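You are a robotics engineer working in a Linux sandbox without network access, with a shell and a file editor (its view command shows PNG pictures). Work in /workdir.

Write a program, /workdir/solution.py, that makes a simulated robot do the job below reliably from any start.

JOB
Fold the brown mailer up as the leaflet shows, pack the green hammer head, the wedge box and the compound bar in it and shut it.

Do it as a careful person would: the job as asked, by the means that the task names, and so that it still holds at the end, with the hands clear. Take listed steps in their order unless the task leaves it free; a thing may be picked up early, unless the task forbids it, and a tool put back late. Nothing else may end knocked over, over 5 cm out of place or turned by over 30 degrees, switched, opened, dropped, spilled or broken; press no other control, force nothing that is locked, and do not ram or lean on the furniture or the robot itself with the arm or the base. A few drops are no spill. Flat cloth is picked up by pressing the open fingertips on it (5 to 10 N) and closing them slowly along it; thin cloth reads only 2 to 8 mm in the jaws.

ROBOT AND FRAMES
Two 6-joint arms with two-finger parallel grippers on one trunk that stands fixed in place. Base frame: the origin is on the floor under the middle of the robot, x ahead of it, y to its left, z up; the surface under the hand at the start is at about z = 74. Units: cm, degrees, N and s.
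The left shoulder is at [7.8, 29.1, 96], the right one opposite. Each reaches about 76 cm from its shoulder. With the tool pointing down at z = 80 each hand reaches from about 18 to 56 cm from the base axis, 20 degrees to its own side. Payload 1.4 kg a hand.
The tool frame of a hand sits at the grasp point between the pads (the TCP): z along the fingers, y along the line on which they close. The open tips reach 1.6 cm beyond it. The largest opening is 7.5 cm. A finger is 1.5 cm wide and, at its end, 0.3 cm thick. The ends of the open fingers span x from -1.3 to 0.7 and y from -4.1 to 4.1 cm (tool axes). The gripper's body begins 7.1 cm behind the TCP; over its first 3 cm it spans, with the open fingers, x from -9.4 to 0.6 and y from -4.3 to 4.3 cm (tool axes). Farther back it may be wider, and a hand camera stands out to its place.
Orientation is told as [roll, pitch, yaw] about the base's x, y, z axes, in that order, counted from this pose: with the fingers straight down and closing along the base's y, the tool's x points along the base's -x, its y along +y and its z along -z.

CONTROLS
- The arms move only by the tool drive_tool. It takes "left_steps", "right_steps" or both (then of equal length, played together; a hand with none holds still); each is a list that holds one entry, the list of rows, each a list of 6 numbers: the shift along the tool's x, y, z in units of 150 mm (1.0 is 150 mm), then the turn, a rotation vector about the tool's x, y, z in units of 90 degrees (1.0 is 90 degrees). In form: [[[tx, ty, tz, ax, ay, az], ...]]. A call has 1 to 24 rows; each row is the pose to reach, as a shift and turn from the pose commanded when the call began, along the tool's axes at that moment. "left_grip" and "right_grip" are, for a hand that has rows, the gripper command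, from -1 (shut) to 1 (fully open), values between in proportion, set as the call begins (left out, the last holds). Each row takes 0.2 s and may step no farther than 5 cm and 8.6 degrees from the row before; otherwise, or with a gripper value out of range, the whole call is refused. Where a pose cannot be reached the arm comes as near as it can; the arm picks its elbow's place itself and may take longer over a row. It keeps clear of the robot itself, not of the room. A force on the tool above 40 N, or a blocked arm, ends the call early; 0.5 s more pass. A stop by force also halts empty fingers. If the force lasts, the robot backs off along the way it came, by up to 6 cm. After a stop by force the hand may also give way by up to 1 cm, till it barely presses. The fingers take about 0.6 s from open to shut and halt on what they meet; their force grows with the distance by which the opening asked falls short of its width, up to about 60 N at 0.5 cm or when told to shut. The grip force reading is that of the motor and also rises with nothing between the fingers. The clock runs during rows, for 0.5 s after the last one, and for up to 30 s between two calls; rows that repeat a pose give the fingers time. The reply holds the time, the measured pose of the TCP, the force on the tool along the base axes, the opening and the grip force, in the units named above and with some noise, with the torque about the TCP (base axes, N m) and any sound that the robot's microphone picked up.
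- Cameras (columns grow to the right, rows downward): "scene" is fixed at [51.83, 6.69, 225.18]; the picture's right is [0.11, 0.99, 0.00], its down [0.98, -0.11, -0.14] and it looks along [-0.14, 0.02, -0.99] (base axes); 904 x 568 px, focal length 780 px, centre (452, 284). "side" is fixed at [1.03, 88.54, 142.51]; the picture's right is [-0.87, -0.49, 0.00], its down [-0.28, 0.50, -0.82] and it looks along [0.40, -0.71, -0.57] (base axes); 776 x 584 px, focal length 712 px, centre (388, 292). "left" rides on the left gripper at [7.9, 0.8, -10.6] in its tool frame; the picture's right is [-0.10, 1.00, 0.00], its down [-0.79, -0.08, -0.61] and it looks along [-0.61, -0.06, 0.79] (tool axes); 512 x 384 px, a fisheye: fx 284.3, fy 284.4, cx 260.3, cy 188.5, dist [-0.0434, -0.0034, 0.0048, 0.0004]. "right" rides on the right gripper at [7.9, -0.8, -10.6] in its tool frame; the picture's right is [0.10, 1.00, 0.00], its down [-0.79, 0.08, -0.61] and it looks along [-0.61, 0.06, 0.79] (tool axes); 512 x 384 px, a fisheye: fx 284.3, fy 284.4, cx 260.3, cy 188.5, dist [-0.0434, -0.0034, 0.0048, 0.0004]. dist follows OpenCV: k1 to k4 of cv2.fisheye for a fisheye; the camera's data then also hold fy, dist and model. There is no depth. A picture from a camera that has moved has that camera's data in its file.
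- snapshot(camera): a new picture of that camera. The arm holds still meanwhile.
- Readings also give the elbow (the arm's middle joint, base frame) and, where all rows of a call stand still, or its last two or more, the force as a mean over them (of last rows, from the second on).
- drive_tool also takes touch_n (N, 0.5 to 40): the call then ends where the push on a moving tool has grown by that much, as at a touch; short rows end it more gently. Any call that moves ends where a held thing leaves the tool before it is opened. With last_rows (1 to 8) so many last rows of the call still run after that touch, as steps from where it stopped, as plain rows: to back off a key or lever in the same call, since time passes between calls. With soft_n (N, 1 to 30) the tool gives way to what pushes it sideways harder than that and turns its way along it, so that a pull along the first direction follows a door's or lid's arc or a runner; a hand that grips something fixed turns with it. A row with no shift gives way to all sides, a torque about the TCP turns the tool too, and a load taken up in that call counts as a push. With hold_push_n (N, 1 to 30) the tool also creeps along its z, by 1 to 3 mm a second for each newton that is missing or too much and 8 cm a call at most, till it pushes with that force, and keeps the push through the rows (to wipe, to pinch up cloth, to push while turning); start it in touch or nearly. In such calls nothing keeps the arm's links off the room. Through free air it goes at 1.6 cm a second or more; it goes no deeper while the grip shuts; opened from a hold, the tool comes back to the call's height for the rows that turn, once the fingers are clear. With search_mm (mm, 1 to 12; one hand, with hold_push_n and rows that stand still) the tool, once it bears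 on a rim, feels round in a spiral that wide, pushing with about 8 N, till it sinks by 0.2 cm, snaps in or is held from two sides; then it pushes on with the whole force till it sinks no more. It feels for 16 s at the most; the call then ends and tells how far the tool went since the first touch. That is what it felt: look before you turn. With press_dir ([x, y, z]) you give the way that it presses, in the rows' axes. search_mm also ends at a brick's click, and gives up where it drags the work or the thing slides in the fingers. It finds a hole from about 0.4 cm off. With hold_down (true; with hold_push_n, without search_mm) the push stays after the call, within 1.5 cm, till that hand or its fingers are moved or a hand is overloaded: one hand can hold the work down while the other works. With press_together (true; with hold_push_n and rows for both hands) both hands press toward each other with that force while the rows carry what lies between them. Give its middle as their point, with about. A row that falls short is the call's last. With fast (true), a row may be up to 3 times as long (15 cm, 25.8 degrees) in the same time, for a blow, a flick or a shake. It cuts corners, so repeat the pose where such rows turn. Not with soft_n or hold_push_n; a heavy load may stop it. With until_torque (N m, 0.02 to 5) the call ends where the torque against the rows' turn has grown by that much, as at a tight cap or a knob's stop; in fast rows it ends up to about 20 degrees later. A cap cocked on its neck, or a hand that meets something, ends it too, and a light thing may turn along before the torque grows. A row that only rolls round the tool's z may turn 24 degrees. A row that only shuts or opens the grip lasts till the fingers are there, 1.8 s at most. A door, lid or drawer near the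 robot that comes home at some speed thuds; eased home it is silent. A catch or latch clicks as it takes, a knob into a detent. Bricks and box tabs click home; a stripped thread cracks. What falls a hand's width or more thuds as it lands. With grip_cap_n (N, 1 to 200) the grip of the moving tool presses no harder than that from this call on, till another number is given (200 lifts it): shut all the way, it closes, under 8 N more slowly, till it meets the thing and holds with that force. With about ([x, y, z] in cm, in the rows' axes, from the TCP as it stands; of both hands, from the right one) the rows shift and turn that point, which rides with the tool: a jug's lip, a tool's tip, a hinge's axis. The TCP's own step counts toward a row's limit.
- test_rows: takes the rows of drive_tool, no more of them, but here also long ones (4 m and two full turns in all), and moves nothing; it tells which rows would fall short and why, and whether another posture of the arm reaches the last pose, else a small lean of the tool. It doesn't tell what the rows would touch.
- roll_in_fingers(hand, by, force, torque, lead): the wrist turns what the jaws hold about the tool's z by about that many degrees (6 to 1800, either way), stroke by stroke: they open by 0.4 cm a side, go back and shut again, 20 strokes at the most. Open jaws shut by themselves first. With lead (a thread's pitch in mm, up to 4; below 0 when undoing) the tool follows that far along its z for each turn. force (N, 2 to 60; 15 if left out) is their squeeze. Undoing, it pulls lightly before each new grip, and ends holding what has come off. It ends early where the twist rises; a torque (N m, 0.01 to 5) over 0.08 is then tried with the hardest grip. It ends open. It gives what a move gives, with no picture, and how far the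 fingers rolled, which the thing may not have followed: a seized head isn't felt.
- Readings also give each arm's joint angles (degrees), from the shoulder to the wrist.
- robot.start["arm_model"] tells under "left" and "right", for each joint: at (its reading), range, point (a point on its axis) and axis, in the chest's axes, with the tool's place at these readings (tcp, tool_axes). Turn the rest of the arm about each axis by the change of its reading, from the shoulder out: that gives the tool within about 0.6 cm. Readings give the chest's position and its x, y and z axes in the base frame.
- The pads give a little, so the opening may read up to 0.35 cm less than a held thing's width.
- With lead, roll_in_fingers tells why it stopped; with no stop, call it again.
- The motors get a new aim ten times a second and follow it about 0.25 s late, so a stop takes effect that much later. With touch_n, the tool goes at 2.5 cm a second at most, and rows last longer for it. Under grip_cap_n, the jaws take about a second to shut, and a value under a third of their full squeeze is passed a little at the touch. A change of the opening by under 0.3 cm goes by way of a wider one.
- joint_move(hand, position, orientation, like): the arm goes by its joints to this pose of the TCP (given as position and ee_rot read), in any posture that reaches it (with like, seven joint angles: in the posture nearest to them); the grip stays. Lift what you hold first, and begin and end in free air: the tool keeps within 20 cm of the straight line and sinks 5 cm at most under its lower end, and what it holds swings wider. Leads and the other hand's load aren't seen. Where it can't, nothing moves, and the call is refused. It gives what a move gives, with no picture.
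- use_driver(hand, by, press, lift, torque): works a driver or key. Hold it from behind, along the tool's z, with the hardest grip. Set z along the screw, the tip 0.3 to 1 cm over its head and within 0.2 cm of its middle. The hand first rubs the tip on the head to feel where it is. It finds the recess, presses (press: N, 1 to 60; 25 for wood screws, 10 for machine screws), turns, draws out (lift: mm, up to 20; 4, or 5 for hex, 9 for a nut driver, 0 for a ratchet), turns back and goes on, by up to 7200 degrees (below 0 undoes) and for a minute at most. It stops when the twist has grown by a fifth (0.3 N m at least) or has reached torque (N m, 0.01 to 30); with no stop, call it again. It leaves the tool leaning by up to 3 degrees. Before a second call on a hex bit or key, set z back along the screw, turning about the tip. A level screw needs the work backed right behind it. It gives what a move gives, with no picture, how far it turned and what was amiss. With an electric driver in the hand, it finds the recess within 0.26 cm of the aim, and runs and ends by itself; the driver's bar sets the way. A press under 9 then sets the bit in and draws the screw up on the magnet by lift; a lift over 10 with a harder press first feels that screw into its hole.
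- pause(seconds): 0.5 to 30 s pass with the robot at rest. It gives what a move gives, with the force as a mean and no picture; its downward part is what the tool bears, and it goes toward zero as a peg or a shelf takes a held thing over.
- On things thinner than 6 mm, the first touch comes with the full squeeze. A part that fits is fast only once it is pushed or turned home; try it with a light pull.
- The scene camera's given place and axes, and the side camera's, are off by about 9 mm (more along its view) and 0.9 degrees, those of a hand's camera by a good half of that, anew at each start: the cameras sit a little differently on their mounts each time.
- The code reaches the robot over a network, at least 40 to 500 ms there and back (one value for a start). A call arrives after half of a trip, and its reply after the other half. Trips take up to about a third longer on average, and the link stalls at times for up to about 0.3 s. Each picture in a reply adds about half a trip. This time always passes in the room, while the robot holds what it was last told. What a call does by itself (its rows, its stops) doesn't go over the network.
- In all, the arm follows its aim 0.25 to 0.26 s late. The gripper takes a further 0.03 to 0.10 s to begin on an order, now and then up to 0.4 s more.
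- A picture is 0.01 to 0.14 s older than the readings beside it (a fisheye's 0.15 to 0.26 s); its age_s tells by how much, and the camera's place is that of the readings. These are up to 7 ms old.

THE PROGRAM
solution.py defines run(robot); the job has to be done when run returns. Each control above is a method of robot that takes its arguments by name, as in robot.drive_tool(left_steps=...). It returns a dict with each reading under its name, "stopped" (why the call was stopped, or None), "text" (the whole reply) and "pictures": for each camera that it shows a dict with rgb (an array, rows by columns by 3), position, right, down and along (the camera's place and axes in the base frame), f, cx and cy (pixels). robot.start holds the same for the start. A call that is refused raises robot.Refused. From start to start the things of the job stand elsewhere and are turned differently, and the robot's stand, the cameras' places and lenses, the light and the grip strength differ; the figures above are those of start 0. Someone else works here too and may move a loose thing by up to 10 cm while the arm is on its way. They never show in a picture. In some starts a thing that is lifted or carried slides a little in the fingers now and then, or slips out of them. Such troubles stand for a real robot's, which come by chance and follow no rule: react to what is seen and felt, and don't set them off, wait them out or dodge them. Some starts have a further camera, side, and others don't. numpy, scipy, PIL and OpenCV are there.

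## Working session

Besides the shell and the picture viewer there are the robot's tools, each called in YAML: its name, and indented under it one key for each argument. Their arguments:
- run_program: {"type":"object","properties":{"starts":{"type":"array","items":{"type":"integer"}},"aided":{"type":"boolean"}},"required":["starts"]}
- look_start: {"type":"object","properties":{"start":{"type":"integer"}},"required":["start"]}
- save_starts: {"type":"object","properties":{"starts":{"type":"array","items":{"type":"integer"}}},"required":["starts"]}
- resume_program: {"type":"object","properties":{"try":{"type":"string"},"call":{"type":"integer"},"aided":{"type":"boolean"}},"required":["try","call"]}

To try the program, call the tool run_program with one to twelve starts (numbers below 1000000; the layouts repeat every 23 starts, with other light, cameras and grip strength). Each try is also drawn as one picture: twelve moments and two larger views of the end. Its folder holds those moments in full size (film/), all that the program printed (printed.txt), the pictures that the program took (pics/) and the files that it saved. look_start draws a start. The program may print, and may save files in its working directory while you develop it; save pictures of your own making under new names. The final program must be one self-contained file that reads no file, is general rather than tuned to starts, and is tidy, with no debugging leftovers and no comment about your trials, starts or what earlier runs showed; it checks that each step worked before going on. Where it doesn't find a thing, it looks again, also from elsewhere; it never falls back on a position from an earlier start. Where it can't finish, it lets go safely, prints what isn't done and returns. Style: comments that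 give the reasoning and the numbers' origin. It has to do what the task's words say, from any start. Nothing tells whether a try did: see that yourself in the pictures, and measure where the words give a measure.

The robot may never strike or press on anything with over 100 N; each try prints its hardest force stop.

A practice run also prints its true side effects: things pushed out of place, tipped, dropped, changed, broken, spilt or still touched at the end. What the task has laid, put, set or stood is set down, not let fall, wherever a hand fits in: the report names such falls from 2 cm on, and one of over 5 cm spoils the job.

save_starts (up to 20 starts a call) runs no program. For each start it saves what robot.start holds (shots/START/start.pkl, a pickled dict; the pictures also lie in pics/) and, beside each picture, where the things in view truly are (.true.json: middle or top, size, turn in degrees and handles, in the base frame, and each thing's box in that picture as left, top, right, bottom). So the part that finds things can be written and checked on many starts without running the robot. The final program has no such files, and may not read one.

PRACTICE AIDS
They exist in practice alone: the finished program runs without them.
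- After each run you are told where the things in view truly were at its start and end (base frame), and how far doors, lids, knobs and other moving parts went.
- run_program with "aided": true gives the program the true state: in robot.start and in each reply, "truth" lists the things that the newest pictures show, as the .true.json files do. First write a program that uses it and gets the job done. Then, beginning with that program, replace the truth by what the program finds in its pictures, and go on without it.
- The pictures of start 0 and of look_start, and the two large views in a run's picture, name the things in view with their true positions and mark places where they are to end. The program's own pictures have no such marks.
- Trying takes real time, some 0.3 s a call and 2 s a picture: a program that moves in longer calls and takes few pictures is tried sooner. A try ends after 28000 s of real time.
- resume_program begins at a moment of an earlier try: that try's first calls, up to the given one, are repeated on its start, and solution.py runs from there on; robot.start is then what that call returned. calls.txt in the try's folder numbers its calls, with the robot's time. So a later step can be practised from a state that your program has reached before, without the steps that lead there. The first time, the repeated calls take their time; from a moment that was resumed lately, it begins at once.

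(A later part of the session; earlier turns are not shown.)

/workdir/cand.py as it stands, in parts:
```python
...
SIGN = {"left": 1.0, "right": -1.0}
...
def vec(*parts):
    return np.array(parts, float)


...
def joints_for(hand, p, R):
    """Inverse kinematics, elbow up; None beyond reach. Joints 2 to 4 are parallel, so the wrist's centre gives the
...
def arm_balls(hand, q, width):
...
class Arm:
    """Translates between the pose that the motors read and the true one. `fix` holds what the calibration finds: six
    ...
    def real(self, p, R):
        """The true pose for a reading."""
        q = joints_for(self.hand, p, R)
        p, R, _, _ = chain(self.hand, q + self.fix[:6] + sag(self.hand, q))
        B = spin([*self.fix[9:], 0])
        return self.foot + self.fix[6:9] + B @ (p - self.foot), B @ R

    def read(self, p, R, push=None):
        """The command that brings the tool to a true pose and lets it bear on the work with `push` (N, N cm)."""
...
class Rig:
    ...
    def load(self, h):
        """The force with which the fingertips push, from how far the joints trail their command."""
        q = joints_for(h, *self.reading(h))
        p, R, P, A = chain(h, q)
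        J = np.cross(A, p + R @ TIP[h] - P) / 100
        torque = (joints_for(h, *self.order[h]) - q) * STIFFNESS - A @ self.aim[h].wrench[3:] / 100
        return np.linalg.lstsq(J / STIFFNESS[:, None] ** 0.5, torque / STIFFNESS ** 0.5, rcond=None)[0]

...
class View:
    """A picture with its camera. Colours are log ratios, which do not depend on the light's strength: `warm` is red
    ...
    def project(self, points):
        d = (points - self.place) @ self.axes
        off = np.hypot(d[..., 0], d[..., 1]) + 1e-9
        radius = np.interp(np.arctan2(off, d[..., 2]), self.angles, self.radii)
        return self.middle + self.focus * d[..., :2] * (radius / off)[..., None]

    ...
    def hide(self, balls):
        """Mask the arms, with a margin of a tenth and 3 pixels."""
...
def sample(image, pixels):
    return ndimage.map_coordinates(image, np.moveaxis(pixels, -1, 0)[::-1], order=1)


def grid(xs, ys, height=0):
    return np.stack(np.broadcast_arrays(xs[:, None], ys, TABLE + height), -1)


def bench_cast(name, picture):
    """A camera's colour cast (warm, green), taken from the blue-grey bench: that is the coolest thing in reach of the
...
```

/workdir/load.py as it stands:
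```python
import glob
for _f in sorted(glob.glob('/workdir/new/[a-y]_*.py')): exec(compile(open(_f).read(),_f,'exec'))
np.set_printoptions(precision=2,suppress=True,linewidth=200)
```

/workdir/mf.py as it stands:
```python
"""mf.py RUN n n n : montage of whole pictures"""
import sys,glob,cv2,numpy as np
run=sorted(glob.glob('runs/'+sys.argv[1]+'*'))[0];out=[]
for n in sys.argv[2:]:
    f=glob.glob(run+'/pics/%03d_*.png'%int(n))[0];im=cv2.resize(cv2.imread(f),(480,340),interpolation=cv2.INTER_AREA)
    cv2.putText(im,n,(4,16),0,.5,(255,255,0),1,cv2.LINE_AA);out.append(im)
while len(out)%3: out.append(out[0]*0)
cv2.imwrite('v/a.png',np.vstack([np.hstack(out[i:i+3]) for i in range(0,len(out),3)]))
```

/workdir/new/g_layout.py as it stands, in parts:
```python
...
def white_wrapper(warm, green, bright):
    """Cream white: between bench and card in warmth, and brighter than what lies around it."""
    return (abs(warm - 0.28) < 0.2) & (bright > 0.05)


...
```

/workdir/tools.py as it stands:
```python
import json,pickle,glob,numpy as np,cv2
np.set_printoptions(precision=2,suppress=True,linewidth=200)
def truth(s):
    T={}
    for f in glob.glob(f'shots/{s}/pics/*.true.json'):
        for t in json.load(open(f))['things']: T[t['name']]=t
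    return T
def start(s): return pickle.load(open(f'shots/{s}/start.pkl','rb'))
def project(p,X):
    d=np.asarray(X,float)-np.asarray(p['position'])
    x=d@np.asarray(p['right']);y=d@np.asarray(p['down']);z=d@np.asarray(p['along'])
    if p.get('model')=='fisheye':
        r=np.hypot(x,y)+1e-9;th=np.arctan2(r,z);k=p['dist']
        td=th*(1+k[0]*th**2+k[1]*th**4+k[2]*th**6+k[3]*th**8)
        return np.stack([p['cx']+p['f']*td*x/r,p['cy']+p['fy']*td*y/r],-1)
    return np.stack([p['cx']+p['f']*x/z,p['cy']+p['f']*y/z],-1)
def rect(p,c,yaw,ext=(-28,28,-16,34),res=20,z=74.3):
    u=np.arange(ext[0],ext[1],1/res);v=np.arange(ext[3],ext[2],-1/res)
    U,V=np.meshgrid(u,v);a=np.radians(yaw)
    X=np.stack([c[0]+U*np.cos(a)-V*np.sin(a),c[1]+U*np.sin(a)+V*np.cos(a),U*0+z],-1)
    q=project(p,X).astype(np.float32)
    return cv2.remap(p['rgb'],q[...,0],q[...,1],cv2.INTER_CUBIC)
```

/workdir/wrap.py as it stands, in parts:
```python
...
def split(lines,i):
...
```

run_program:
  starts: [27027,31031,500,503,506,509]

```text
start 27027: the program ran to its end; ended at 948 s after 650 calls; force stops 0; side effects: none; picture: runs/093_start27027/film.png
truly, at the start (base frame, cm): brown mailer middle [44.7, 27.4, 74.1], turned 124.0 degrees; green hammer head middle [39.2, 56.4, 75.1], turned 12.0 degrees; brown mailer inside top [44.3, 27.2, 74.3], turned 124.0 degrees; wedge box middle [36.9, -20.6, 74.9], turned -179.0 degrees; compound bar middle [56.5, -10.0, 74.9], turned 89.0 degrees; brown mailer right back ear middle [29.8, 32.8, 74.1], turned to 0.0 degrees (shut 90.0, open 0.0); brown mailer right lid wing middle [22.4, 26.6, 74.1], turned to 0.0 degrees (shut 90.0, open 0.0); brown mailer back wall middle [36.7, 22.1, 74.1], turned to -0.0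 degrees (shut 90.0, open 0.0); brown mailer right outer wall middle [37.0, 38.8, 74.1], turned to 0.0 degrees (shut 90.0, open 0.0); brown mailer left lid wing middle [35.5, 7.1, 74.1], turned to 0.0 degrees (shut 90.0, open 0.0); brown mailer right wall top middle [35.0, 41.8, 74.1], turned to 0.0 degrees (shut 90.0, open 0.0); brown mailer lid middle [29.0, 16.9, 74.1], turned to -0.0 degrees (shut 90.0, open 0.0); brown mailer right inner wall middle [33.0, 44.8, 74.1], turned to 0.0 degrees (shut 90.0, open 0.0); brown mailer tuck flap middle [21.5, 11.9, 74.1], turned to -0.0 degrees (shut 90.0, open 0.0); brown mailer right front ear middle [45.3, 43.2, 74.1], turned to -0.0 degrees (shut 90.0, open 0.0); brown mailer left back ear middle [44.0, 11.6, 74.1], turned to 0.0 degrees (shut 90.0, open 0.0)
truly, at the end (base frame, cm): brown mailer middle [38.3, 0.1, 74.1], turned -89.0 degrees; green hammer head middle [37.8, 5.2, 75.4], turned -90.0 degrees; brown mailer inside top [38.7, 0.1, 74.3], turned -89.0 degrees; wedge box middle [38.4, 0.5, 75.2], turned -178.0 degrees; compound bar middle [38.7, -4.7, 75.2], turned 2.0 degrees; brown mailer right wall top middle [38.4, -9.9, 80.9], turned to 82.0 degrees (shut 90.0, open 0.0); brown mailer left wall top middle [38.1, 10.2, 80.9], turned to 82.0 degrees (shut 90.0, open 0.0); brown mailer right front ear middle [34.9, -9.9, 77.5], turned to 89.5 degrees (shut 90.0, open 0.0); brown mailer right outer wall middle [38.5, -10.2, 77.5], turned to 89.6 degrees (shut 90.0, open 0.0); brown mailer right inner wall middle [38.4, -9.5, 77.6], turned to 97.4 degrees (shut 90.0, open 0.0); brown mailer right lid wing middle [38.5, -9.0, 78.1], turned to 92.5 degrees (shut 90.0, open 0.0); brown mailer left outer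 wall middle [38.1, 10.5, 77.5], turned to 89.6 degrees (shut 90.0, open 0.0); brown mailer left front ear middle [34.5, 10.1, 77.5], turned to 89.5 degrees (shut 90.0, open 0.0); brown mailer left inner wall middle [38.1, 9.8, 77.6], turned to 97.4 degrees (shut 90.0, open 0.0); brown mailer right back ear middle [41.8, -9.8, 77.3], turned to 89.6 degrees (shut 90.0, open 0.0); brown mailer left lid wing middle [38.2, 9.3, 78.1], turned to 91.5 degrees (shut 90.0, open 0.0)
truly, parts that move: brown mailer right back ear turns from 90 (shut) to 0 (open) degrees: 0 at the start, -10.8 to 143.8 on the way, 89.6 at the end; brown mailer right lid wing turns from 90 (shut) to 0 (open) degrees: 0 at the start, 0 to 172 on the way, 92.5 at the end; brown mailer back wall turns from 90 (shut) to 0 (open) degrees: -0 at the start, -0.1 to 142 on the way, 91.1 at the end; brown mailer right outer wall turns from 90 (shut) to 0 (open) degrees: 0 at the start, 0 to 90.4 on the way, 89.6 at the end; brown mailer left lid wing turns from 90 (shut) to 0 (open) degrees: 0 at the start, 0 to 172 on the way, 91.5 at the end; brown mailer right wall top turns from 90 (shut) to 0 (open) degrees: 0 at the start, -0.1 to 100.3 on the way, 82 at the end; brown mailer lid turns from 90 (shut) to 0 (open) degrees: -0 at the start, -1.4 to 91.1 on the way, 91.1 at the end; brown mailer right inner wall turns from 90 (shut) to 0 (open) degrees: 0 at the start, 0 to 104.9 on the way, 97.4 at the end
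The mailer is folded, packed and shut.

start 31031: the program ran to its end; ended at 700 s after 610 calls; force stops 0; side effects: none; picture: runs/093_start31031/film.png
truly, at the start (base frame, cm): brown mailer middle [25.6, -7.2, 74.1], turned -104.0 degrees; green hammer head middle [42.4, 20.8, 75.1], turned -36.0 degrees; brown mailer inside top [26.0, -7.3, 74.3], turned -104.0 degrees; wedge box middle [30.0, -42.2, 74.9], turned 130.0 degrees; compound bar middle [48.1, -35.9, 74.9], turned -30.0 degrees; brown mailer left outer wall middle [29.0, 6.0, 74.1], turned to 0.0 degrees (shut 90.0, open 0.0); brown mailer left wall top middle [29.9, 9.6, 74.1], turned to 0.0 degrees (shut 90.0, open 0.0); brown mailer left front ear middle [19.7, 7.4, 74.1], turned to -0.0 degrees (shut 90.0, open 0.0); brown mailer left back ear middle [37.8, 2.8, 74.1], turned to 0.0 degrees (shut 90.0, open 0.0); brown mailer left inner wall middle [30.8, 13.1, 74.1], turned to 0.0 degrees (shut 90.0, open 0.0); brown mailer front wall middle [16.4, -4.9, 74.1], turned to 0.0 degrees (shut 90.0, open 0.0); brown mailer back wall middle [34.8, -9.6, 74.1], turned to -0.0 degrees (shut 90.0, open 0.0); brown mailer right back ear middle [31.6, -21.9, 74.1], turned to 0.0 degrees (shut 90.0, open 0.0); brown mailer right inner wall middle [20.4, -27.6, 74.1], turned to 0.0 degrees (shut 90.0, open 0.0); brown mailer right wall top middle [21.3, -24.1, 74.1], turned to 0.0 degrees (shut 90.0, open 0.0); brown mailer right outer wall middle [22.2, -20.5, 74.1], turned to 0.0 degrees (shut 90.0, open 0.0)
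truly, at the end (base frame, cm): brown mailer middle [38.5, -1.1, 74.1], turned -90.0 degrees; green hammer head middle [38.1, 3.9, 75.4], turned -91.0 degrees; brown mailer inside top [38.9, -1.1, 74.3], turned -90.0 degrees; wedge box middle [38.7, -0.6, 75.2], turned -179.0 degrees; compound bar middle [38.8, -5.5, 75.2], turned 1.0 degrees; brown mailer right wall top middle [38.5, -11.1, 80.9], turned to 81.9 degrees (shut 90.0, open 0.0); brown mailer left wall top middle [38.5, 9.0, 80.9], turned to 81.3 degrees (shut 90.0, open 0.0); brown mailer right front ear middle [34.9, -11.1, 77.5], turned to 89.5 degrees (shut 90.0, open 0.0); brown mailer right outer wall middle [38.5, -11.4, 77.5], turned to 89.6 degrees (shut 90.0, open 0.0); brown mailer right inner wall middle [38.5, -10.7, 77.6], turned to 97.5 degrees (shut 90.0, open 0.0); brown mailer right lid wing middle [38.6, -10.2, 78.1], turned to 92.3 degrees (shut 90.0, open 0.0); brown mailer left front ear middle [34.9, 8.9, 77.5], turned to 89.5 degrees (shut 90.0, open 0.0); brown mailer left outer wall middle [38.5, 9.3, 77.5], turned to 89.6 degrees (shut 90.0, open 0.0); brown mailer right back ear middle [41.8, -11.1, 77.3], turned to 89.6 degrees (shut 90.0, open 0.0); brown mailer left inner wall middle [38.5, 8.6, 77.7], turned to 98.0 degrees (shut 90.0, open 0.0); brown mailer left lid wing middle [38.5, 8.1, 78.1], turned to 90.8 degrees (shut 90.0, open 0.0)
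truly, parts that move: brown mailer left outer wall turns from 90 (shut) to 0 (open) degrees: 0 at the start, -0.1 to 90.4 on the way, 89.6 at the end; brown mailer left wall top turns from 90 (shut) to 0 (open) degrees: 0 at the start, -0.1 to 96 on the way, 81.3 at the end; brown mailer left front ear turns from 90 (shut) to 0 (open) degrees: -0 at the start, -3.8 to 149.8 on the way, 89.5 at the end; brown mailer left back ear turns from 90 (shut) to 0 (open) degrees: 0 at the start, -9.8 to 142.8 on the way, 89.6 at the end; brown mailer left inner wall turns from 90 (shut) to 0 (open) degrees: 0 at the start, 0 to 107.1 on the way, 98 at the end; brown mailer front wall turns from 90 (shut) to 0 (open) degrees: 0 at the start, 0 to 139.3 on the way, 86.4 at the end; brown mailer back wall turns from 90 (shut) to 0 (open) degrees: -0 at the start, -0.1 to 141.4 on the way, 91.1 at the end; brown mailer right back ear turns from 90 (shut) to 0 (open) degrees: 0 at the start, -9.7 to 142 on the way, 89.6 at the end
The mailer is folded, packed and shut.

start 500: the program ran to its end; ended at 742 s after 618 calls; force stops 0; side effects: none; picture: runs/093_start500/film.png
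truly, at the start (base frame, cm): brown mailer middle [34.5, -1.3, 74.1], turned -21.0 degrees; green hammer head middle [47.1, 42.5, 75.1], turned 180.0 degrees; brown mailer inside top [34.7, -0.9, 74.3], turned -21.0 degrees; wedge box middle [35.2, -25.3, 74.9], turned 129.0 degrees; compound bar middle [26.0, -23.5, 74.9], turned 5.0 degrees; brown mailer front wall middle [31.1, -10.2, 74.1], turned to 0.0 degrees (shut 90.0, open 0.0); brown mailer right front ear middle [43.1, -14.6, 74.1], turned to -0.0 degrees (shut 90.0, open 0.0); brown mailer left front ear middle [19.3, -5.5, 74.1], turned to -0.0 degrees (shut 90.0, open 0.0); brown mailer left back ear middle [25.9, 12.0, 74.1], turned to 0.0 degrees (shut 90.0, open 0.0); brown mailer right outer wall middle [47.3, -6.2, 74.1], turned to 0.0 degrees (shut 90.0, open 0.0); brown mailer left outer wall middle [21.7, 3.6, 74.1], turned to -0.0 degrees (shut 90.0, open 0.0); brown mailer left wall top middle [18.3, 4.9, 74.1], turned to -0.0 degrees (shut 90.0, open 0.0); brown mailer left lid wing middle [30.3, 20.5, 74.1], turned to 0.0 degrees (shut 90.0, open 0.0); brown mailer left inner wall middle [14.9, 6.2, 74.1], turned to -0.0 degrees (shut 90.0, open 0.0); brown mailer right wall top middle [50.8, -7.5, 74.1], turned to 0.0 degrees (shut 90.0, open 0.0); brown mailer back wall middle [37.9, 7.6, 74.1], turned to -0.0 degrees (shut 90.0, open 0.0)
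truly, at the end (base frame, cm): brown mailer middle [38.2, -0.7, 74.1], turned -90.0 degrees; green hammer head middle [37.6, 4.0, 75.4], turned 89.0 degrees; brown mailer inside top [38.6, -0.7, 74.3], turned -90.0 degrees; wedge box middle [38.1, -0.4, 75.2], turned 179.0 degrees; compound bar middle [38.0, -5.5, 75.2], turned 0.0 degrees; brown mailer right wall top middle [38.1, -10.7, 80.9], turned to 81.6 degrees (shut 90.0, open 0.0); brown mailer left wall top middle [38.3, 9.4, 80.9], turned to 81.4 degrees (shut 90.0, open 0.0); brown mailer right front ear middle [34.5, -10.7, 77.6], turned to 89.5 degrees (shut 90.0, open 0.0); brown mailer right outer wall middle [38.1, -11.0, 77.5], turned to 89.6 degrees (shut 90.0, open 0.0); brown mailer right inner wall middle [38.1, -10.3, 77.7], turned to 97.8 degrees (shut 90.0, open 0.0); brown mailer right lid wing middle [38.2, -9.7, 78.1], turned to 92.7 degrees (shut 90.0, open 0.0); brown mailer left front ear middle [34.6, 9.4, 77.6], turned to 89.5 degrees (shut 90.0, open 0.0); brown mailer left outer wall middle [38.3, 9.7, 77.5], turned to 89.6 degrees (shut 90.0, open 0.0); brown mailer left inner wall middle [38.3, 9.0, 77.7], turned to 97.9 degrees (shut 90.0, open 0.0); brown mailer left back ear middle [41.6, 9.3, 77.3], turned to 89.6 degrees (shut 90.0, open 0.0); brown mailer lid middle [38.2, -0.7, 80.6], turned to 91.1 degrees (shut 90.0, open 0.0)
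truly, parts that move: brown mailer front wall turns from 90 (shut) to 0 (open) degrees: 0 at the start, 0 to 139.4 on the way, 85.4 at the end; brown mailer right front ear turns from 90 (shut) to 0 (open) degrees: -0 at the start, -3.8 to 147.6 on the way, 89.5 at the end; brown mailer left front ear turns from 90 (shut) to 0 (open) degrees: -0 at the start, -3.8 to 151.4 on the way, 89.5 at the end; brown mailer left back ear turns from 90 (shut) to 0 (open) degrees: 0 at the start, -10.6 to 142.7 on the way, 89.6 at the end; brown mailer right outer wall turns from 90 (shut) to 0 (open) degrees: 0 at the start, 0 to 90.4 on the way, 89.6 at the end; brown mailer left outer wall turns from 90 (shut) to 0 (open) degrees: -0 at the start, -0.1 to 90.4 on the way, 89.6 at the end; brown mailer left wall top turns from 90 (shut) to 0 (open) degrees: -0 at the start, -0 to 97.9 on the way, 81.4 at the end; brown mailer left lid wing turns from 90 (shut) to 0 (open) degrees: 0 at the start, 0 to 172 on the way, 90.5 at the end
The mailer is folded, packed and shut.

start 503: the program ran to its end; ended at 754 s after 646 calls; force stops 0; side effects: none; picture: runs/093_start503/film.png
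truly, at the start (base frame, cm): brown mailer middle [45.3, 4.7, 74.1], turned -4.0 degrees; green hammer head middle [29.6, 45.5, 75.1], turned -117.0 degrees; brown mailer inside top [45.4, 5.1, 74.3], turned -4.0 degrees; wedge box middle [39.9, -21.1, 74.9], turned 35.0 degrees; compound bar middle [45.9, -30.2, 74.9], turned 70.0 degrees; brown mailer left back ear middle [33.2, 14.8, 74.1], turned to 0.0 degrees (shut 90.0, open 0.0); brown mailer left outer wall middle [31.7, 5.5, 74.1], turned to 0.0 degrees (shut 90.0, open 0.0); brown mailer left wall top middle [28.0, 5.8, 74.1], turned to 0.0 degrees (shut 90.0, open 0.0); brown mailer left inner wall middle [24.4, 6.0, 74.1], turned to 0.0 degrees (shut 90.0, open 0.0); brown mailer left lid wing middle [34.9, 24.3, 74.1], turned to 0.0 degrees (shut 90.0, open 0.0); brown mailer back wall middle [46.0, 14.2, 74.1], turned to -0.0 degrees (shut 90.0, open 0.0); brown mailer left front ear middle [32.0, -3.9, 74.1], turned to -0.0 degrees (shut 90.0, open 0.0); brown mailer lid middle [46.6, 23.5, 74.1], turned to -0.0 degrees (shut 90.0, open 0.0); brown mailer front wall middle [44.7, -4.8, 74.1], turned to 0.0 degrees (shut 90.0, open 0.0); brown mailer tuck flap middle [47.1, 32.4, 74.1], turned to -0.0 degrees (shut 90.0, open 0.0); brown mailer right back ear middle [58.7, 13.2, 74.1], turned to 0.0 degrees (shut 90.0, open 0.0)
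truly, at the end (base frame, cm): brown mailer middle [38.1, -1.1, 74.1], turned -91.0 degrees; green hammer head middle [38.4, 3.9, 75.4], turned -91.0 degrees; brown mailer inside top [38.5, -1.1, 74.3], turned -91.0 degrees; wedge box middle [38.1, -0.8, 75.2], turned -1.0 degrees; compound bar middle [38.2, -5.9, 75.2], turned 0.0 degrees; brown mailer right wall top middle [38.0, -11.1, 80.9], turned to 81.4 degrees (shut 90.0, open 0.0); brown mailer left wall top middle [38.3, 8.9, 80.9], turned to 81.2 degrees (shut 90.0, open 0.0); brown mailer right outer wall middle [38.0, -11.5, 77.5], turned to 89.6 degrees (shut 90.0, open 0.0); brown mailer right front ear middle [34.4, -11.1, 77.5], turned to 89.5 degrees (shut 90.0, open 0.0); brown mailer right inner wall middle [38.0, -10.8, 77.7], turned to 97.9 degrees (shut 90.0, open 0.0); brown mailer right lid wing middle [38.0, -10.2, 78.1], turned to 93.6 degrees (shut 90.0, open 0.0); brown mailer right back ear middle [41.3, -11.2, 77.3], turned to 89.6 degrees (shut 90.0, open 0.0); brown mailer left front ear middle [34.7, 8.9, 77.5], turned to 89.5 degrees (shut 90.0, open 0.0); brown mailer left outer wall middle [38.3, 9.2, 77.5], turned to 89.7 degrees (shut 90.0, open 0.0); brown mailer left inner wall middle [38.3, 8.5, 77.7], turned to 98.1 degrees (shut 90.0, open 0.0); brown mailer left lid wing middle [38.3, 7.9, 78.1], turned to 93.9 degrees (shut 90.0, open 0.0)
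truly, parts that move: brown mailer left back ear turns from 90 (shut) to 0 (open) degrees: 0 at the start, -10.7 to 142.2 on the way, 89.6 at the end; brown mailer left outer wall turns from 90 (shut) to 0 (open) degrees: 0 at the start, -0.1 to 90.4 on the way, 89.7 at the end; brown mailer left wall top turns from 90 (shut) to 0 (open) degrees: 0 at the start, -0.1 to 95.2 on the way, 81.2 at the end; brown mailer left inner wall turns from 90 (shut) to 0 (open) degrees: 0 at the start, 0 to 108.7 on the way, 98.1 at the end; brown mailer left lid wing turns from 90 (shut) to 0 (open) degrees: 0 at the start, 0 to 168.2 on the way, 93.9 at the end; brown mailer back wall turns from 90 (shut) to 0 (open) degrees: -0 at the start, -0.1 to 142 on the way, 91.1 at the end; brown mailer left front ear turns from 90 (shut) to 0 (open) degrees: -0 at the start, -3.8 to 149.9 on the way, 89.5 at the end; brown mailer lid turns from 90 (shut) to 0 (open) degrees: -0 at the start, -2.1 to 91.1 on the way, 91.1 at the end
The mailer is folded, packed and shut.

start 506: the program ran to its end; ended at 716 s after 616 calls; force stops 0; side effects: none; picture: runs/093_start506/film.png
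truly, at the start (base frame, cm): brown mailer middle [31.3, 12.7, 74.1], turned -129.0 degrees; green hammer head middle [29.9, 43.0, 75.1], turned 113.0 degrees; brown mailer inside top [31.7, 12.5, 74.3], turned -129.0 degrees; wedge box middle [34.5, -12.6, 74.9], turned -58.0 degrees; compound bar middle [36.4, -35.3, 74.9], turned -57.0 degrees; brown mailer left front ear middle [32.1, 28.5, 74.1], turned to -0.0 degrees (shut 90.0, open 0.0); brown mailer right lid wing middle [38.7, -8.3, 74.1], turned to 0.0 degrees (shut 90.0, open 0.0); brown mailer right back ear middle [30.6, -3.1, 74.1], turned to 0.0 degrees (shut 90.0, open 0.0); brown mailer left outer wall middle [39.9, 23.4, 74.1], turned to 0.0 degrees (shut 90.0, open 0.0); brown mailer front wall middle [24.0, 18.7, 74.1], turned to 0.0 degrees (shut 90.0, open 0.0); brown mailer left wall top middle [42.3, 26.2, 74.1], turned to 0.0 degrees (shut 90.0, open 0.0); brown mailer left inner wall middle [44.5, 29.1, 74.1], turned to 0.0 degrees (shut 90.0, open 0.0); brown mailer right wall top middle [20.4, -0.8, 74.1], turned to 0.0 degrees (shut 90.0, open 0.0); brown mailer right outer wall middle [22.7, 2.0, 74.1], turned to 0.0 degrees (shut 90.0, open 0.0); brown mailer right inner wall middle [18.1, -3.6, 74.1], turned to 0.0 degrees (shut 90.0, open 0.0); brown mailer left back ear middle [46.6, 16.7, 74.1], turned to 0.0 degrees (shut 90.0, open 0.0)
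truly, at the end (base frame, cm): brown mailer middle [37.9, -0.2, 74.1], turned -89.0 degrees; green hammer head middle [37.0, 4.8, 75.4], turned 91.0 degrees; brown mailer inside top [38.3, -0.2, 74.3], turned -89.0 degrees; wedge box middle [37.8, 0.0, 75.2], turned -178.0 degrees; compound bar middle [54.7, -44.1, 74.9], turned -18.0 degrees; brown mailer right lid wing middle [45.1, -11.7, 86.9], turned to 0.2 degrees (shut 90.0, open 0.0); brown mailer left lid wing middle [44.5, 11.7, 86.9], turned to 1.3 degrees (shut 90.0, open 0.0); brown mailer right wall top middle [38.1, -10.2, 80.9], turned to 81.0 degrees (shut 90.0, open 0.0); brown mailer left wall top middle [37.6, 9.8, 80.9], turned to 80.7 degrees (shut 90.0, open 0.0); brown mailer right front ear middle [34.6, -10.3, 77.5], turned to 89.5 degrees (shut 90.0, open 0.0); brown mailer right outer wall middle [38.1, -10.6, 77.5], turned to 89.6 degrees (shut 90.0, open 0.0); brown mailer right inner wall middle [38.1, -9.8, 77.7], turned to 98.3 degrees (shut 90.0, open 0.0); brown mailer left outer wall middle [37.6, 10.1, 77.5], turned to 89.6 degrees (shut 90.0, open 0.0); brown mailer left front ear middle [34.1, 9.7, 77.5], turned to 89.5 degrees (shut 90.0, open 0.0); brown mailer right back ear middle [41.7, -10.1, 77.5], turned to 89.5 degrees (shut 90.0, open 0.0); brown mailer left inner wall middle [37.6, 9.4, 77.7], turned to 98.7 degrees (shut 90.0, open 0.0)
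truly, parts that move: brown mailer left front ear turns from 90 (shut) to 0 (open) degrees: -0 at the start, -3.7 to 150.8 on the way, 89.5 at the end; brown mailer right lid wing turns from 90 (shut) to 0 (open) degrees: 0 at the start, 0 to 0.3 on the way, 0.2 at the end; brown mailer right back ear turns from 90 (shut) to 0 (open) degrees: 0 at the start, -7.7 to 139.5 on the way, 89.5 at the end; brown mailer left outer wall turns from 90 (shut) to 0 (open) degrees: 0 at the start, -0.1 to 90.4 on the way, 89.6 at the end; brown mailer front wall turns from 90 (shut) to 0 (open) degrees: 0 at the start, 0 to 139.3 on the way, 87.4 at the end; brown mailer left wall top turns from 90 (shut) to 0 (open) degrees: 0 at the start, -0.1 to 98 on the way, 80.7 at the end; brown mailer left inner wall turns from 90 (shut) to 0 (open) degrees: 0 at the start, 0 to 108.5 on the way, 98.7 at the end; brown mailer right wall top turns from 90 (shut) to 0 (open) degrees: 0 at the start, -0.1 to 99.9 on the way, 81 at the end
Trouble with the step 'pack the compound bar': the compound bar is not where it was seen.
Trouble with the step 'pack the compound bar': the compound bar is not where it was seen.
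Trouble with the step 'pack the compound bar': the compound bar is not where it was seen.
Trouble with the step 'pack the compound bar': no hand reaches the compound bar.
Trouble with the step 'pack the compound bar': the compound bar is not where it was seen.
Not done: the step 'pack the compound bar' and all that follows it (five tries did not do it).

start 509: the program ran to its end; ended at 978 s after 663 calls; force stops 0; side effects: none; picture: runs/093_start509/film.png
truly, at the start (base frame, cm): brown mailer middle [33.0, 6.6, 74.1], turned -100.0 degrees; green hammer head middle [24.3, 43.4, 75.1], turned -19.0 degrees; brown mailer inside top [33.4, 6.5, 74.3], turned -100.0 degrees; wedge box middle [27.6, -23.9, 74.9], turned 25.0 degrees; compound bar middle [45.8, -16.4, 74.9], turned 21.0 degrees; brown mailer right outer wall middle [30.5, -6.9, 74.1], turned to 0.0 degrees (shut 90.0, open 0.0); brown mailer right wall top middle [29.8, -10.5, 74.1], turned to 0.0 degrees (shut 90.0, open 0.0); brown mailer right front ear middle [21.5, -4.3, 74.1], turned to -0.0 degrees (shut 90.0, open 0.0); brown mailer right inner wall middle [29.2, -14.1, 74.1], turned to 0.0 degrees (shut 90.0, open 0.0); brown mailer left outer wall middle [35.5, 20.1, 74.1], turned to 0.0 degrees (shut 90.0, open 0.0); brown mailer left front ear middle [26.1, 20.8, 74.1], turned to -0.0 degrees (shut 90.0, open 0.0); brown mailer front wall middle [23.7, 8.3, 74.1], turned to 0.0 degrees (shut 90.0, open 0.0); brown mailer left wall top middle [36.1, 23.7, 74.1], turned to 0.0 degrees (shut 90.0, open 0.0); brown mailer right back ear middle [39.9, -7.6, 74.1], turned to 0.0 degrees (shut 90.0, open 0.0); brown mailer left back ear middle [44.5, 17.4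, 74.1], turned to 0.0 degrees (shut 90.0, open 0.0); brown mailer left inner wall middle [36.8, 27.3, 74.1], turned to 0.0 degrees (shut 90.0, open 0.0)
truly, at the end (base frame, cm): brown mailer middle [38.0, -0.9, 74.1], turned -91.0 degrees; green hammer head middle [38.0, 4.1, 75.4], turned -92.0 degrees; brown mailer inside top [38.4, -1.0, 74.3], turned -91.0 degrees; wedge box middle [38.2, -0.6, 75.2], turned -1.0 degrees; compound bar middle [38.5, -5.4, 75.2], turned -2.0 degrees; brown mailer right wall top middle [37.8, -11.0, 80.9], turned to 81.8 degrees (shut 90.0, open 0.0); brown mailer left wall top middle [38.3, 9.1, 80.9], turned to 80.8 degrees (shut 90.0, open 0.0); brown mailer right front ear middle [34.2, -10.9, 77.5], turned to 89.5 degrees (shut 90.0, open 0.0); brown mailer right outer wall middle [37.8, -11.3, 77.5], turned to 89.6 degrees (shut 90.0, open 0.0); brown mailer right inner wall middle [37.8, -10.6, 77.6], turned to 97.5 degrees (shut 90.0, open 0.0); brown mailer right lid wing middle [37.9, -10.1, 78.1], turned to 91.6 degrees (shut 90.0, open 0.0); brown mailer left front ear middle [34.7, 9.1, 77.5], turned to 89.5 degrees (shut 90.0, open 0.0); brown mailer left outer wall middle [38.3, 9.4, 77.5], turned to 89.7 degrees (shut 90.0, open 0.0); brown mailer right back ear middle [41.1, -11.0, 77.3], turned to 89.6 degrees (shut 90.0, open 0.0); brown mailer left inner wall middle [38.3, 8.7, 77.7], turned to 98.5 degrees (shut 90.0, open 0.0); brown mailer left lid wing middle [38.3, 8.1, 78.1], turned to 93.1 degrees (shut 90.0, open 0.0)
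truly, parts that move: brown mailer right outer wall turns from 90 (shut) to 0 (open) degrees: 0 at the start, 0 to 90.4 on the way, 89.6 at the end; brown mailer right wall top turns from 90 (shut) to 0 (open) degrees: 0 at the start, -0.1 to 100.4 on the way, 81.8 at the end; brown mailer right front ear turns from 90 (shut) to 0 (open) degrees: -0 at the start, -3.8 to 149.7 on the way, 89.5 at the end; brown mailer right inner wall turns from 90 (shut) to 0 (open) degrees: 0 at the start, 0 to 102.4 on the way, 97.5 at the end; brown mailer left outer wall turns from 90 (shut) to 0 (open) degrees: 0 at the start, -0.1 to 90.4 on the way, 89.7 at the end; brown mailer left front ear turns from 90 (shut) to 0 (open) degrees: -0 at the start, -3.8 to 149.3 on the way, 89.5 at the end; brown mailer front wall turns from 90 (shut) to 0 (open) degrees: 0 at the start, 0 to 139.6 on the way, 86.7 at the end; brown mailer left wall top turns from 90 (shut) to 0 (open) degrees: 0 at the start, -0.2 to 98.1 on the way, 80.8 at the end
Trouble with the step 'pack the green hammer head': the fingers closed to 0.01 cm on the green hammer head.
The mailer is folded, packed and shut.
```

```bash
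cd /workdir && cp cand.py solution.py; ls runs/093_start506/pics | grep png | sed 's/.png//' | awk -F_ '$1>500 || ($1>55 && $1<125)' | tr '\n' ' '; awk '$1>=520{printf "%s:%s ",$1,substr($4,1,1)}' runs/093_start506/calls.txt
```

```text
057_right 059_scene 063_left 074_scene 075_left 076_right 079_right 083_right 087_right 099_scene 100_left 101_right 104_right 116_scene 117_left 118_right 502_scene 503_left 504_right 507_left 517_left 520_scene 521_left 522_right 525_right 535_right 538_scene 539_left 540_right 543_right 546_right 549_right 552_right 555_right 560_scene 561_left 562_right 563_scene 564_left 565_right 568_left 570_left 572_left 574_scene 575_left 576_right 579_right 582_right 585_right 588_right 592_scene 593_left 594_right 595_scene 596_left 597_right 600_right 603_right 606_right 609_right 612_right 617_scene 618_left 619_right 620_scene 621_left 622_right 623_scene 624_left 625_right 626_scene 627_left 628_right 631_right 634_right 637_right 640_right 643_right 648_scene 649_left 650_right 651_scene 652_left 653_right 520:d 521:d 522:j 523:s 524:s 525:s 526:s 527:s 528:s 529:j 530:d 531:s 532:d 533:s 534:d 535:s 536:j 537:s 538:s 539:s 540:j 541:d 542:s 543:j 544:d 545:s 546:j 547:d 548:s 549:j 550:d 551:s 552:d 553:d 554:j 555:s 556:s 557:s 558:s 559:s 560:s 561:j 562:d 563:s 564:j 565:d 566:s 567:j 568:d 569:s 570:j 571:d 572:s 573:j 574:d 575:s 576:d 577:d 578:d 579:j 580:s 581:s 582:s 583:s 584:s 585:s 586:s 587:s 588:s 589:s 590:s 591:s 592:j 593:d 594:s 595:j 596:d 597:s 598:j 599:d 600:s 601:j 602:d 603:s 604:j 605:d 606:s 607:d 608:d 609:d 610:j 611:s 612:s 613:s 614:s 615:s 616:s 
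```

```bash
cd /workdir && python3 mf.py 093_start506 104 538 543 546 549 552 555 563 568 570 579 582
```

```text
(no output)
```

View /workdir/v/a.png

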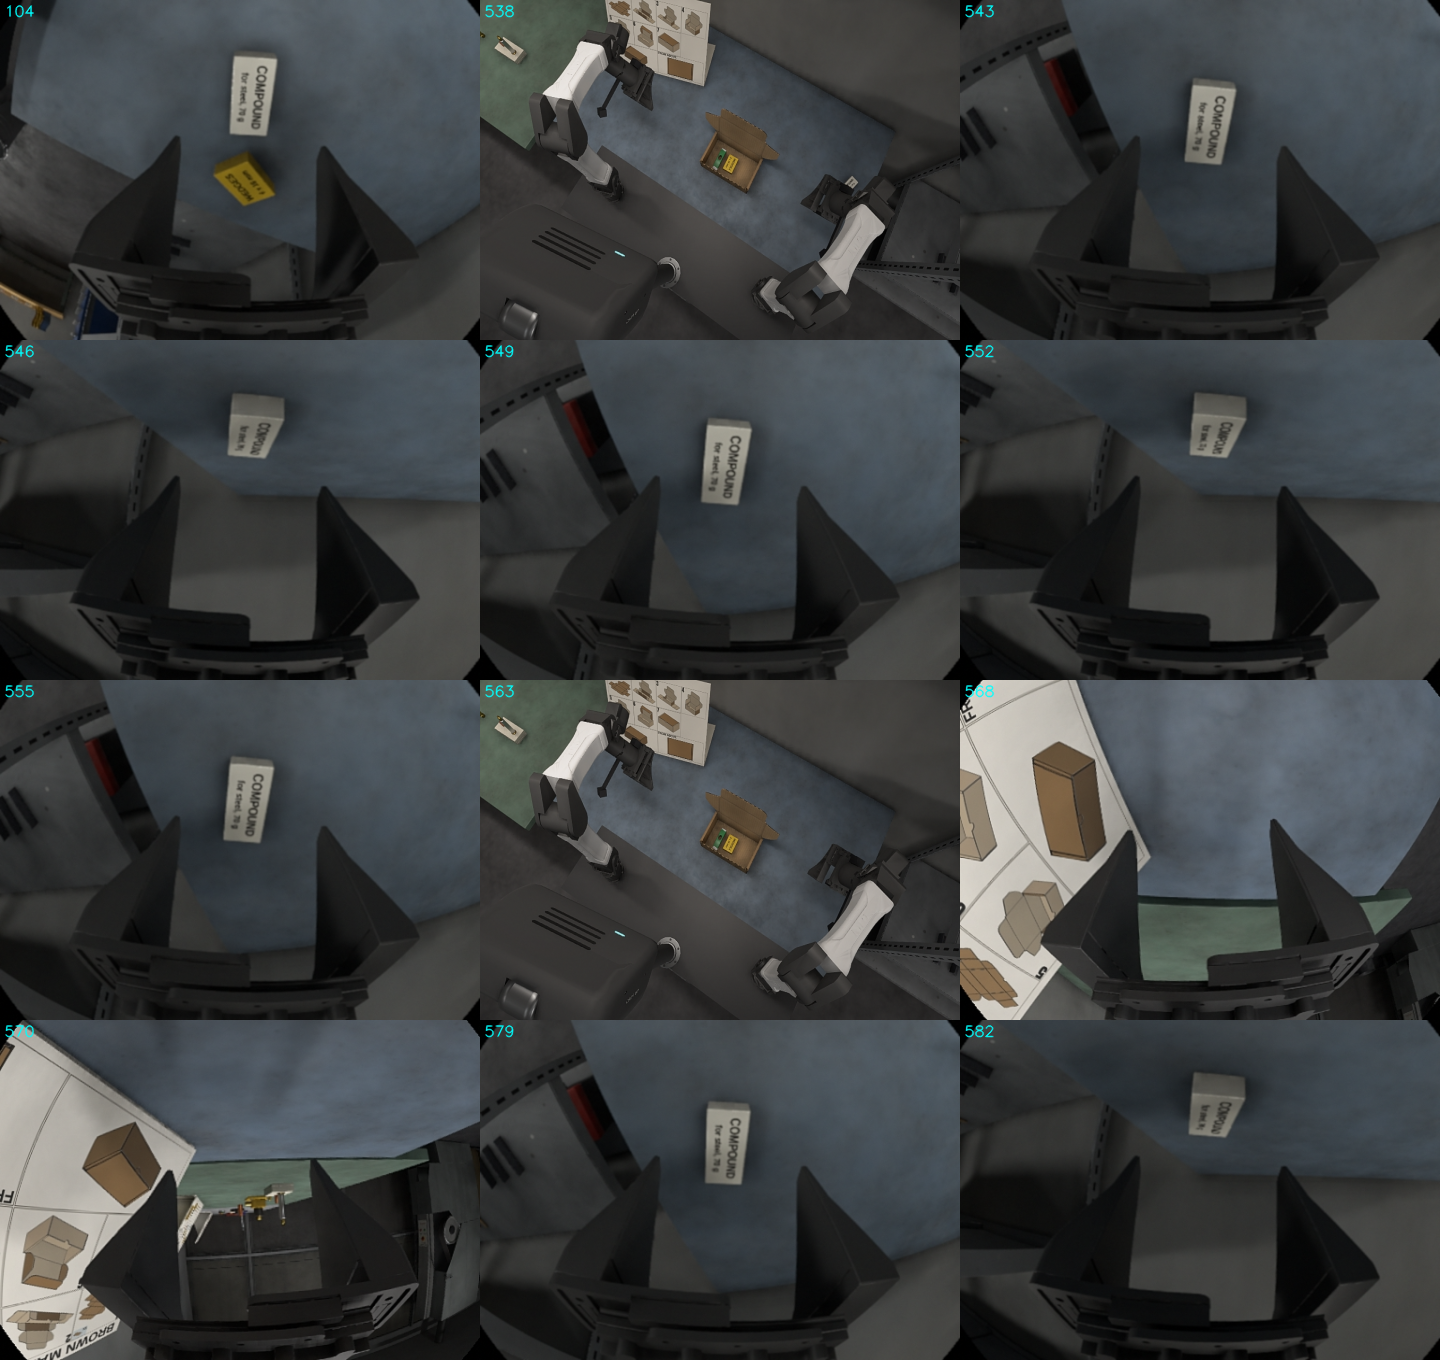

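```bash
cd /workdir && cat runs/0[5-8]*/notes.txt | grep " seek " | awk '{n=$2; for(i=3;i<=NF;i++) if($i ~ /^-?[0-9.]+$/){print n, $i; break}}' | sort -k1,1 -k2,2n | uniq | awk '{a[$1]=a[$1]" "$2} END{for(k in a) print k, a[k]}'; cat fake.py | head -50; cat runs/093_start506/pics/563_scene.json; cat runs/093_start506/pics/564_left.json
```

```text
wedge  0.43 0.47 0.48 0.49 0.5 0.52 0.53 0.54 0.55 0.56 0.57 0.58 0.59 0.6 0.62 0.63 0.64 0.65 0.66 0.67 0.68 0.69 0.7 0.71 0.74 0.75 0.78
compound  0.02 0.07 0.08 0.09 0.13 0.14 0.15 0.22 0.47 0.48 0.5 0.52 0.54 0.56 0.57 0.58 0.59 0.6 0.61 0.62 0.63 0.64 0.65 0.66 0.67 0.68 0.69 0.7 0.71 0.72 0.73 0.74 0.75 0.76 0.77 0.8
green  0.0 0.24 0.25 0.27 0.28 0.31 0.33 0.34 0.36 0.37 0.38 0.39 0.41 0.42 0.43 0.44 0.45 0.46 0.47 0.48 0.49 0.5 0.51 0.53 0.54 0.55 0.56 0.57 0.58 0.59 0.64 0.66 0.67 0.68 0.69 0.7
"""kinematic smoke test: start pictures, ideal arms"""
from tools import *
import sys
g={};exec(open('solution.py').read(),g);globals().update({k:v for k,v in g.items() if k not in('__builtins__',)})
class Fake:
    class Refused(Exception):pass
    def __init__(s,n): s.start=start(n);s.r={k:v for k,v in s.start.items() if k!='pictures'};s.r['text']=''
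    def snapshot(s,camera): return dict(text='',pictures=s.start['pictures'])
    def joint_move(s,hand,position,orientation): s.r[hand+'_position']=position;s.r[hand+'_ee_rot']=orientation;return dict(s.r)
    def drive_tool(s,**k):
        for h in SIGN:
            if h+'_steps' in k:
                r=np.array(k[h+'_steps'][0][-1]);R=from_rpy(s.r[h+'_ee_rot']);s.r[h+'_position']=s.r[h+'_position']+R@r[:3]*15;s.r[h+'_ee_rot']=to_rpy(R@spin(r[3:]*90))
        return dict(s.r)
for n in map(int,sys.argv[1:]):
    g['search_thing']=search_thing;print('==',n);d=Dev(Spy(Fake(n)));v=d.find_blank();d.placings.append([d.box[k] for k in POSE]);[d.sight(x) for x in v];d.adjust();d.survey();print(d.edge,len(d.obstacles));d.holds=lambda *a:True
    g['search_thing']=lambda v,t,xs,ys,f:(1,xs.mean(),ys.mean(),d.things[nm][1])
    for nm in THINGS:
        if not d.aside(*d.things[nm]): d.set_aside(nm);print(d.things[nm])
    def fb(): pass
    d.find_blank=fb;nt=d.note
    def note(*a):
        if a[0]=='stroke': d.box.update(zip(POSE,a[1]))
        nt(*a)
    d.note=note
    try: d.lay_out(vec(max(38,d.edge+16),-3,-98))
    except Trouble as e: print('TROUBLE',e)
{"position": [8.82, -13.71, 185.6], "right": [0.5121, -0.8589, 0.0], "down": [-0.8268, -0.493, -0.2708], "along": [0.2325, 0.1387, -0.9626], "f": 530.3, "cx": 452.0, "cy": 284.0, "age_s": 0.106}{"position": [24.06, 36.77, 104.74], "right": [0.1578, 0.8475, -0.5067], "down": [0.6626, 0.2897, 0.6907], "along": [0.7322, -0.4447, -0.5158], "f": 284.3, "cx": 260.3, "cy": 188.5, "fy": 284.4, "dist": [-0.0434, -0.0034, 0.0048, 0.0004], "model": "fisheye", "age_s": 0.257}
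```

```bash
cd /workdir && cat > ov.py <<'E'
"""offline views of a final-build run"""
import json, sys, pickle
from PIL import Image
exec(open('/workdir/load.py').read())
def pic(f):
    p=json.load(open(f[:-3]+'json')); p['rgb']=np.array(Image.open(f).convert('RGB')); return p
def files(r): return {int(f.split('/')[-1].split('_')[0]):f for f in sorted(glob.glob(r+'/pics/*.png'),key=lambda p:int(p.split('/')[-1].split('_')[0]))}
def cam(f): return f.split('_')[-1][:-4]
def casts(r): return {cam(f):bench_cast('x',pic(f)) for f in glob.glob(r+'/pics/000*.png')}
def tool(f):
    h=cam(f);p=json.load(open(f[:-3]+'json')); C=np.stack([p[k] for k in ('right','down','along')],1);s=SIGN[h]
    A=Rotation.from_matrix(np.array([[-.1*s,1,0],[-.79,-.08*s,-.61],[-.61,-.06*s,.79]]).T).as_matrix();R=C@A.T
    return p['position']-R@vec(7.9,.8*s,-10.6),R,A
def views(fs,cast):
    out=[];balls=[]
    for f in fs:
        v=View(cam(f),pic(f),cast[cam(f)]);out.append(v);h=v.name
        if h in SIGN:
            p,R,A=tool(f);p,R=Arm(h).real(p,R);v.place,v.axes=p+R@vec(7.9,.8*SIGN[h],-10.6),R@A
            balls+=[arm_balls(h,joints_for(h,p,R),w) for w in (0,4,7.5)]
    for v in out: v.hide(np.vstack(balls))
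    return out
E
cat > /tmp/fp.py <<'E'
exec(open('ov.py').read())
r='runs/093_start506';F=files(r);c=casts(r)
V_=views([F[n] for n in (563,564,565)],c)+views([F[n] for n in (620,621,622)],c)
xs,ys=np.arange(10, 80, 0.4), np.arange(-68, 68, 0.4);out=[]
for v in V_[:3]:
    px=v.project(grid(xs,ys,1.8));warm,green,light,clear=(sample(i,px) for i in (v.warm,v.green,v.light,v.clear))
    bright=light-cv2.GaussianBlur(light*clear,(0,0),10)/(cv2.GaussianBlur(clear,(0,0),10)+1e-6)
    t=ndimage.grey_closing(np.float32(white_wrapper(warm,green,bright)),3)
    out.append(np.hstack([np.exp(light),np.clip(warm*255+60,0,255),t*200*clear+50*clear]))
cv2.imwrite('v/a.png',cv2.resize(np.vstack(out).clip(0,255).astype('uint8'),None,fx=1.4,fy=1.4))
E
python3 /tmp/fp.py
```

```text
(no output)
```

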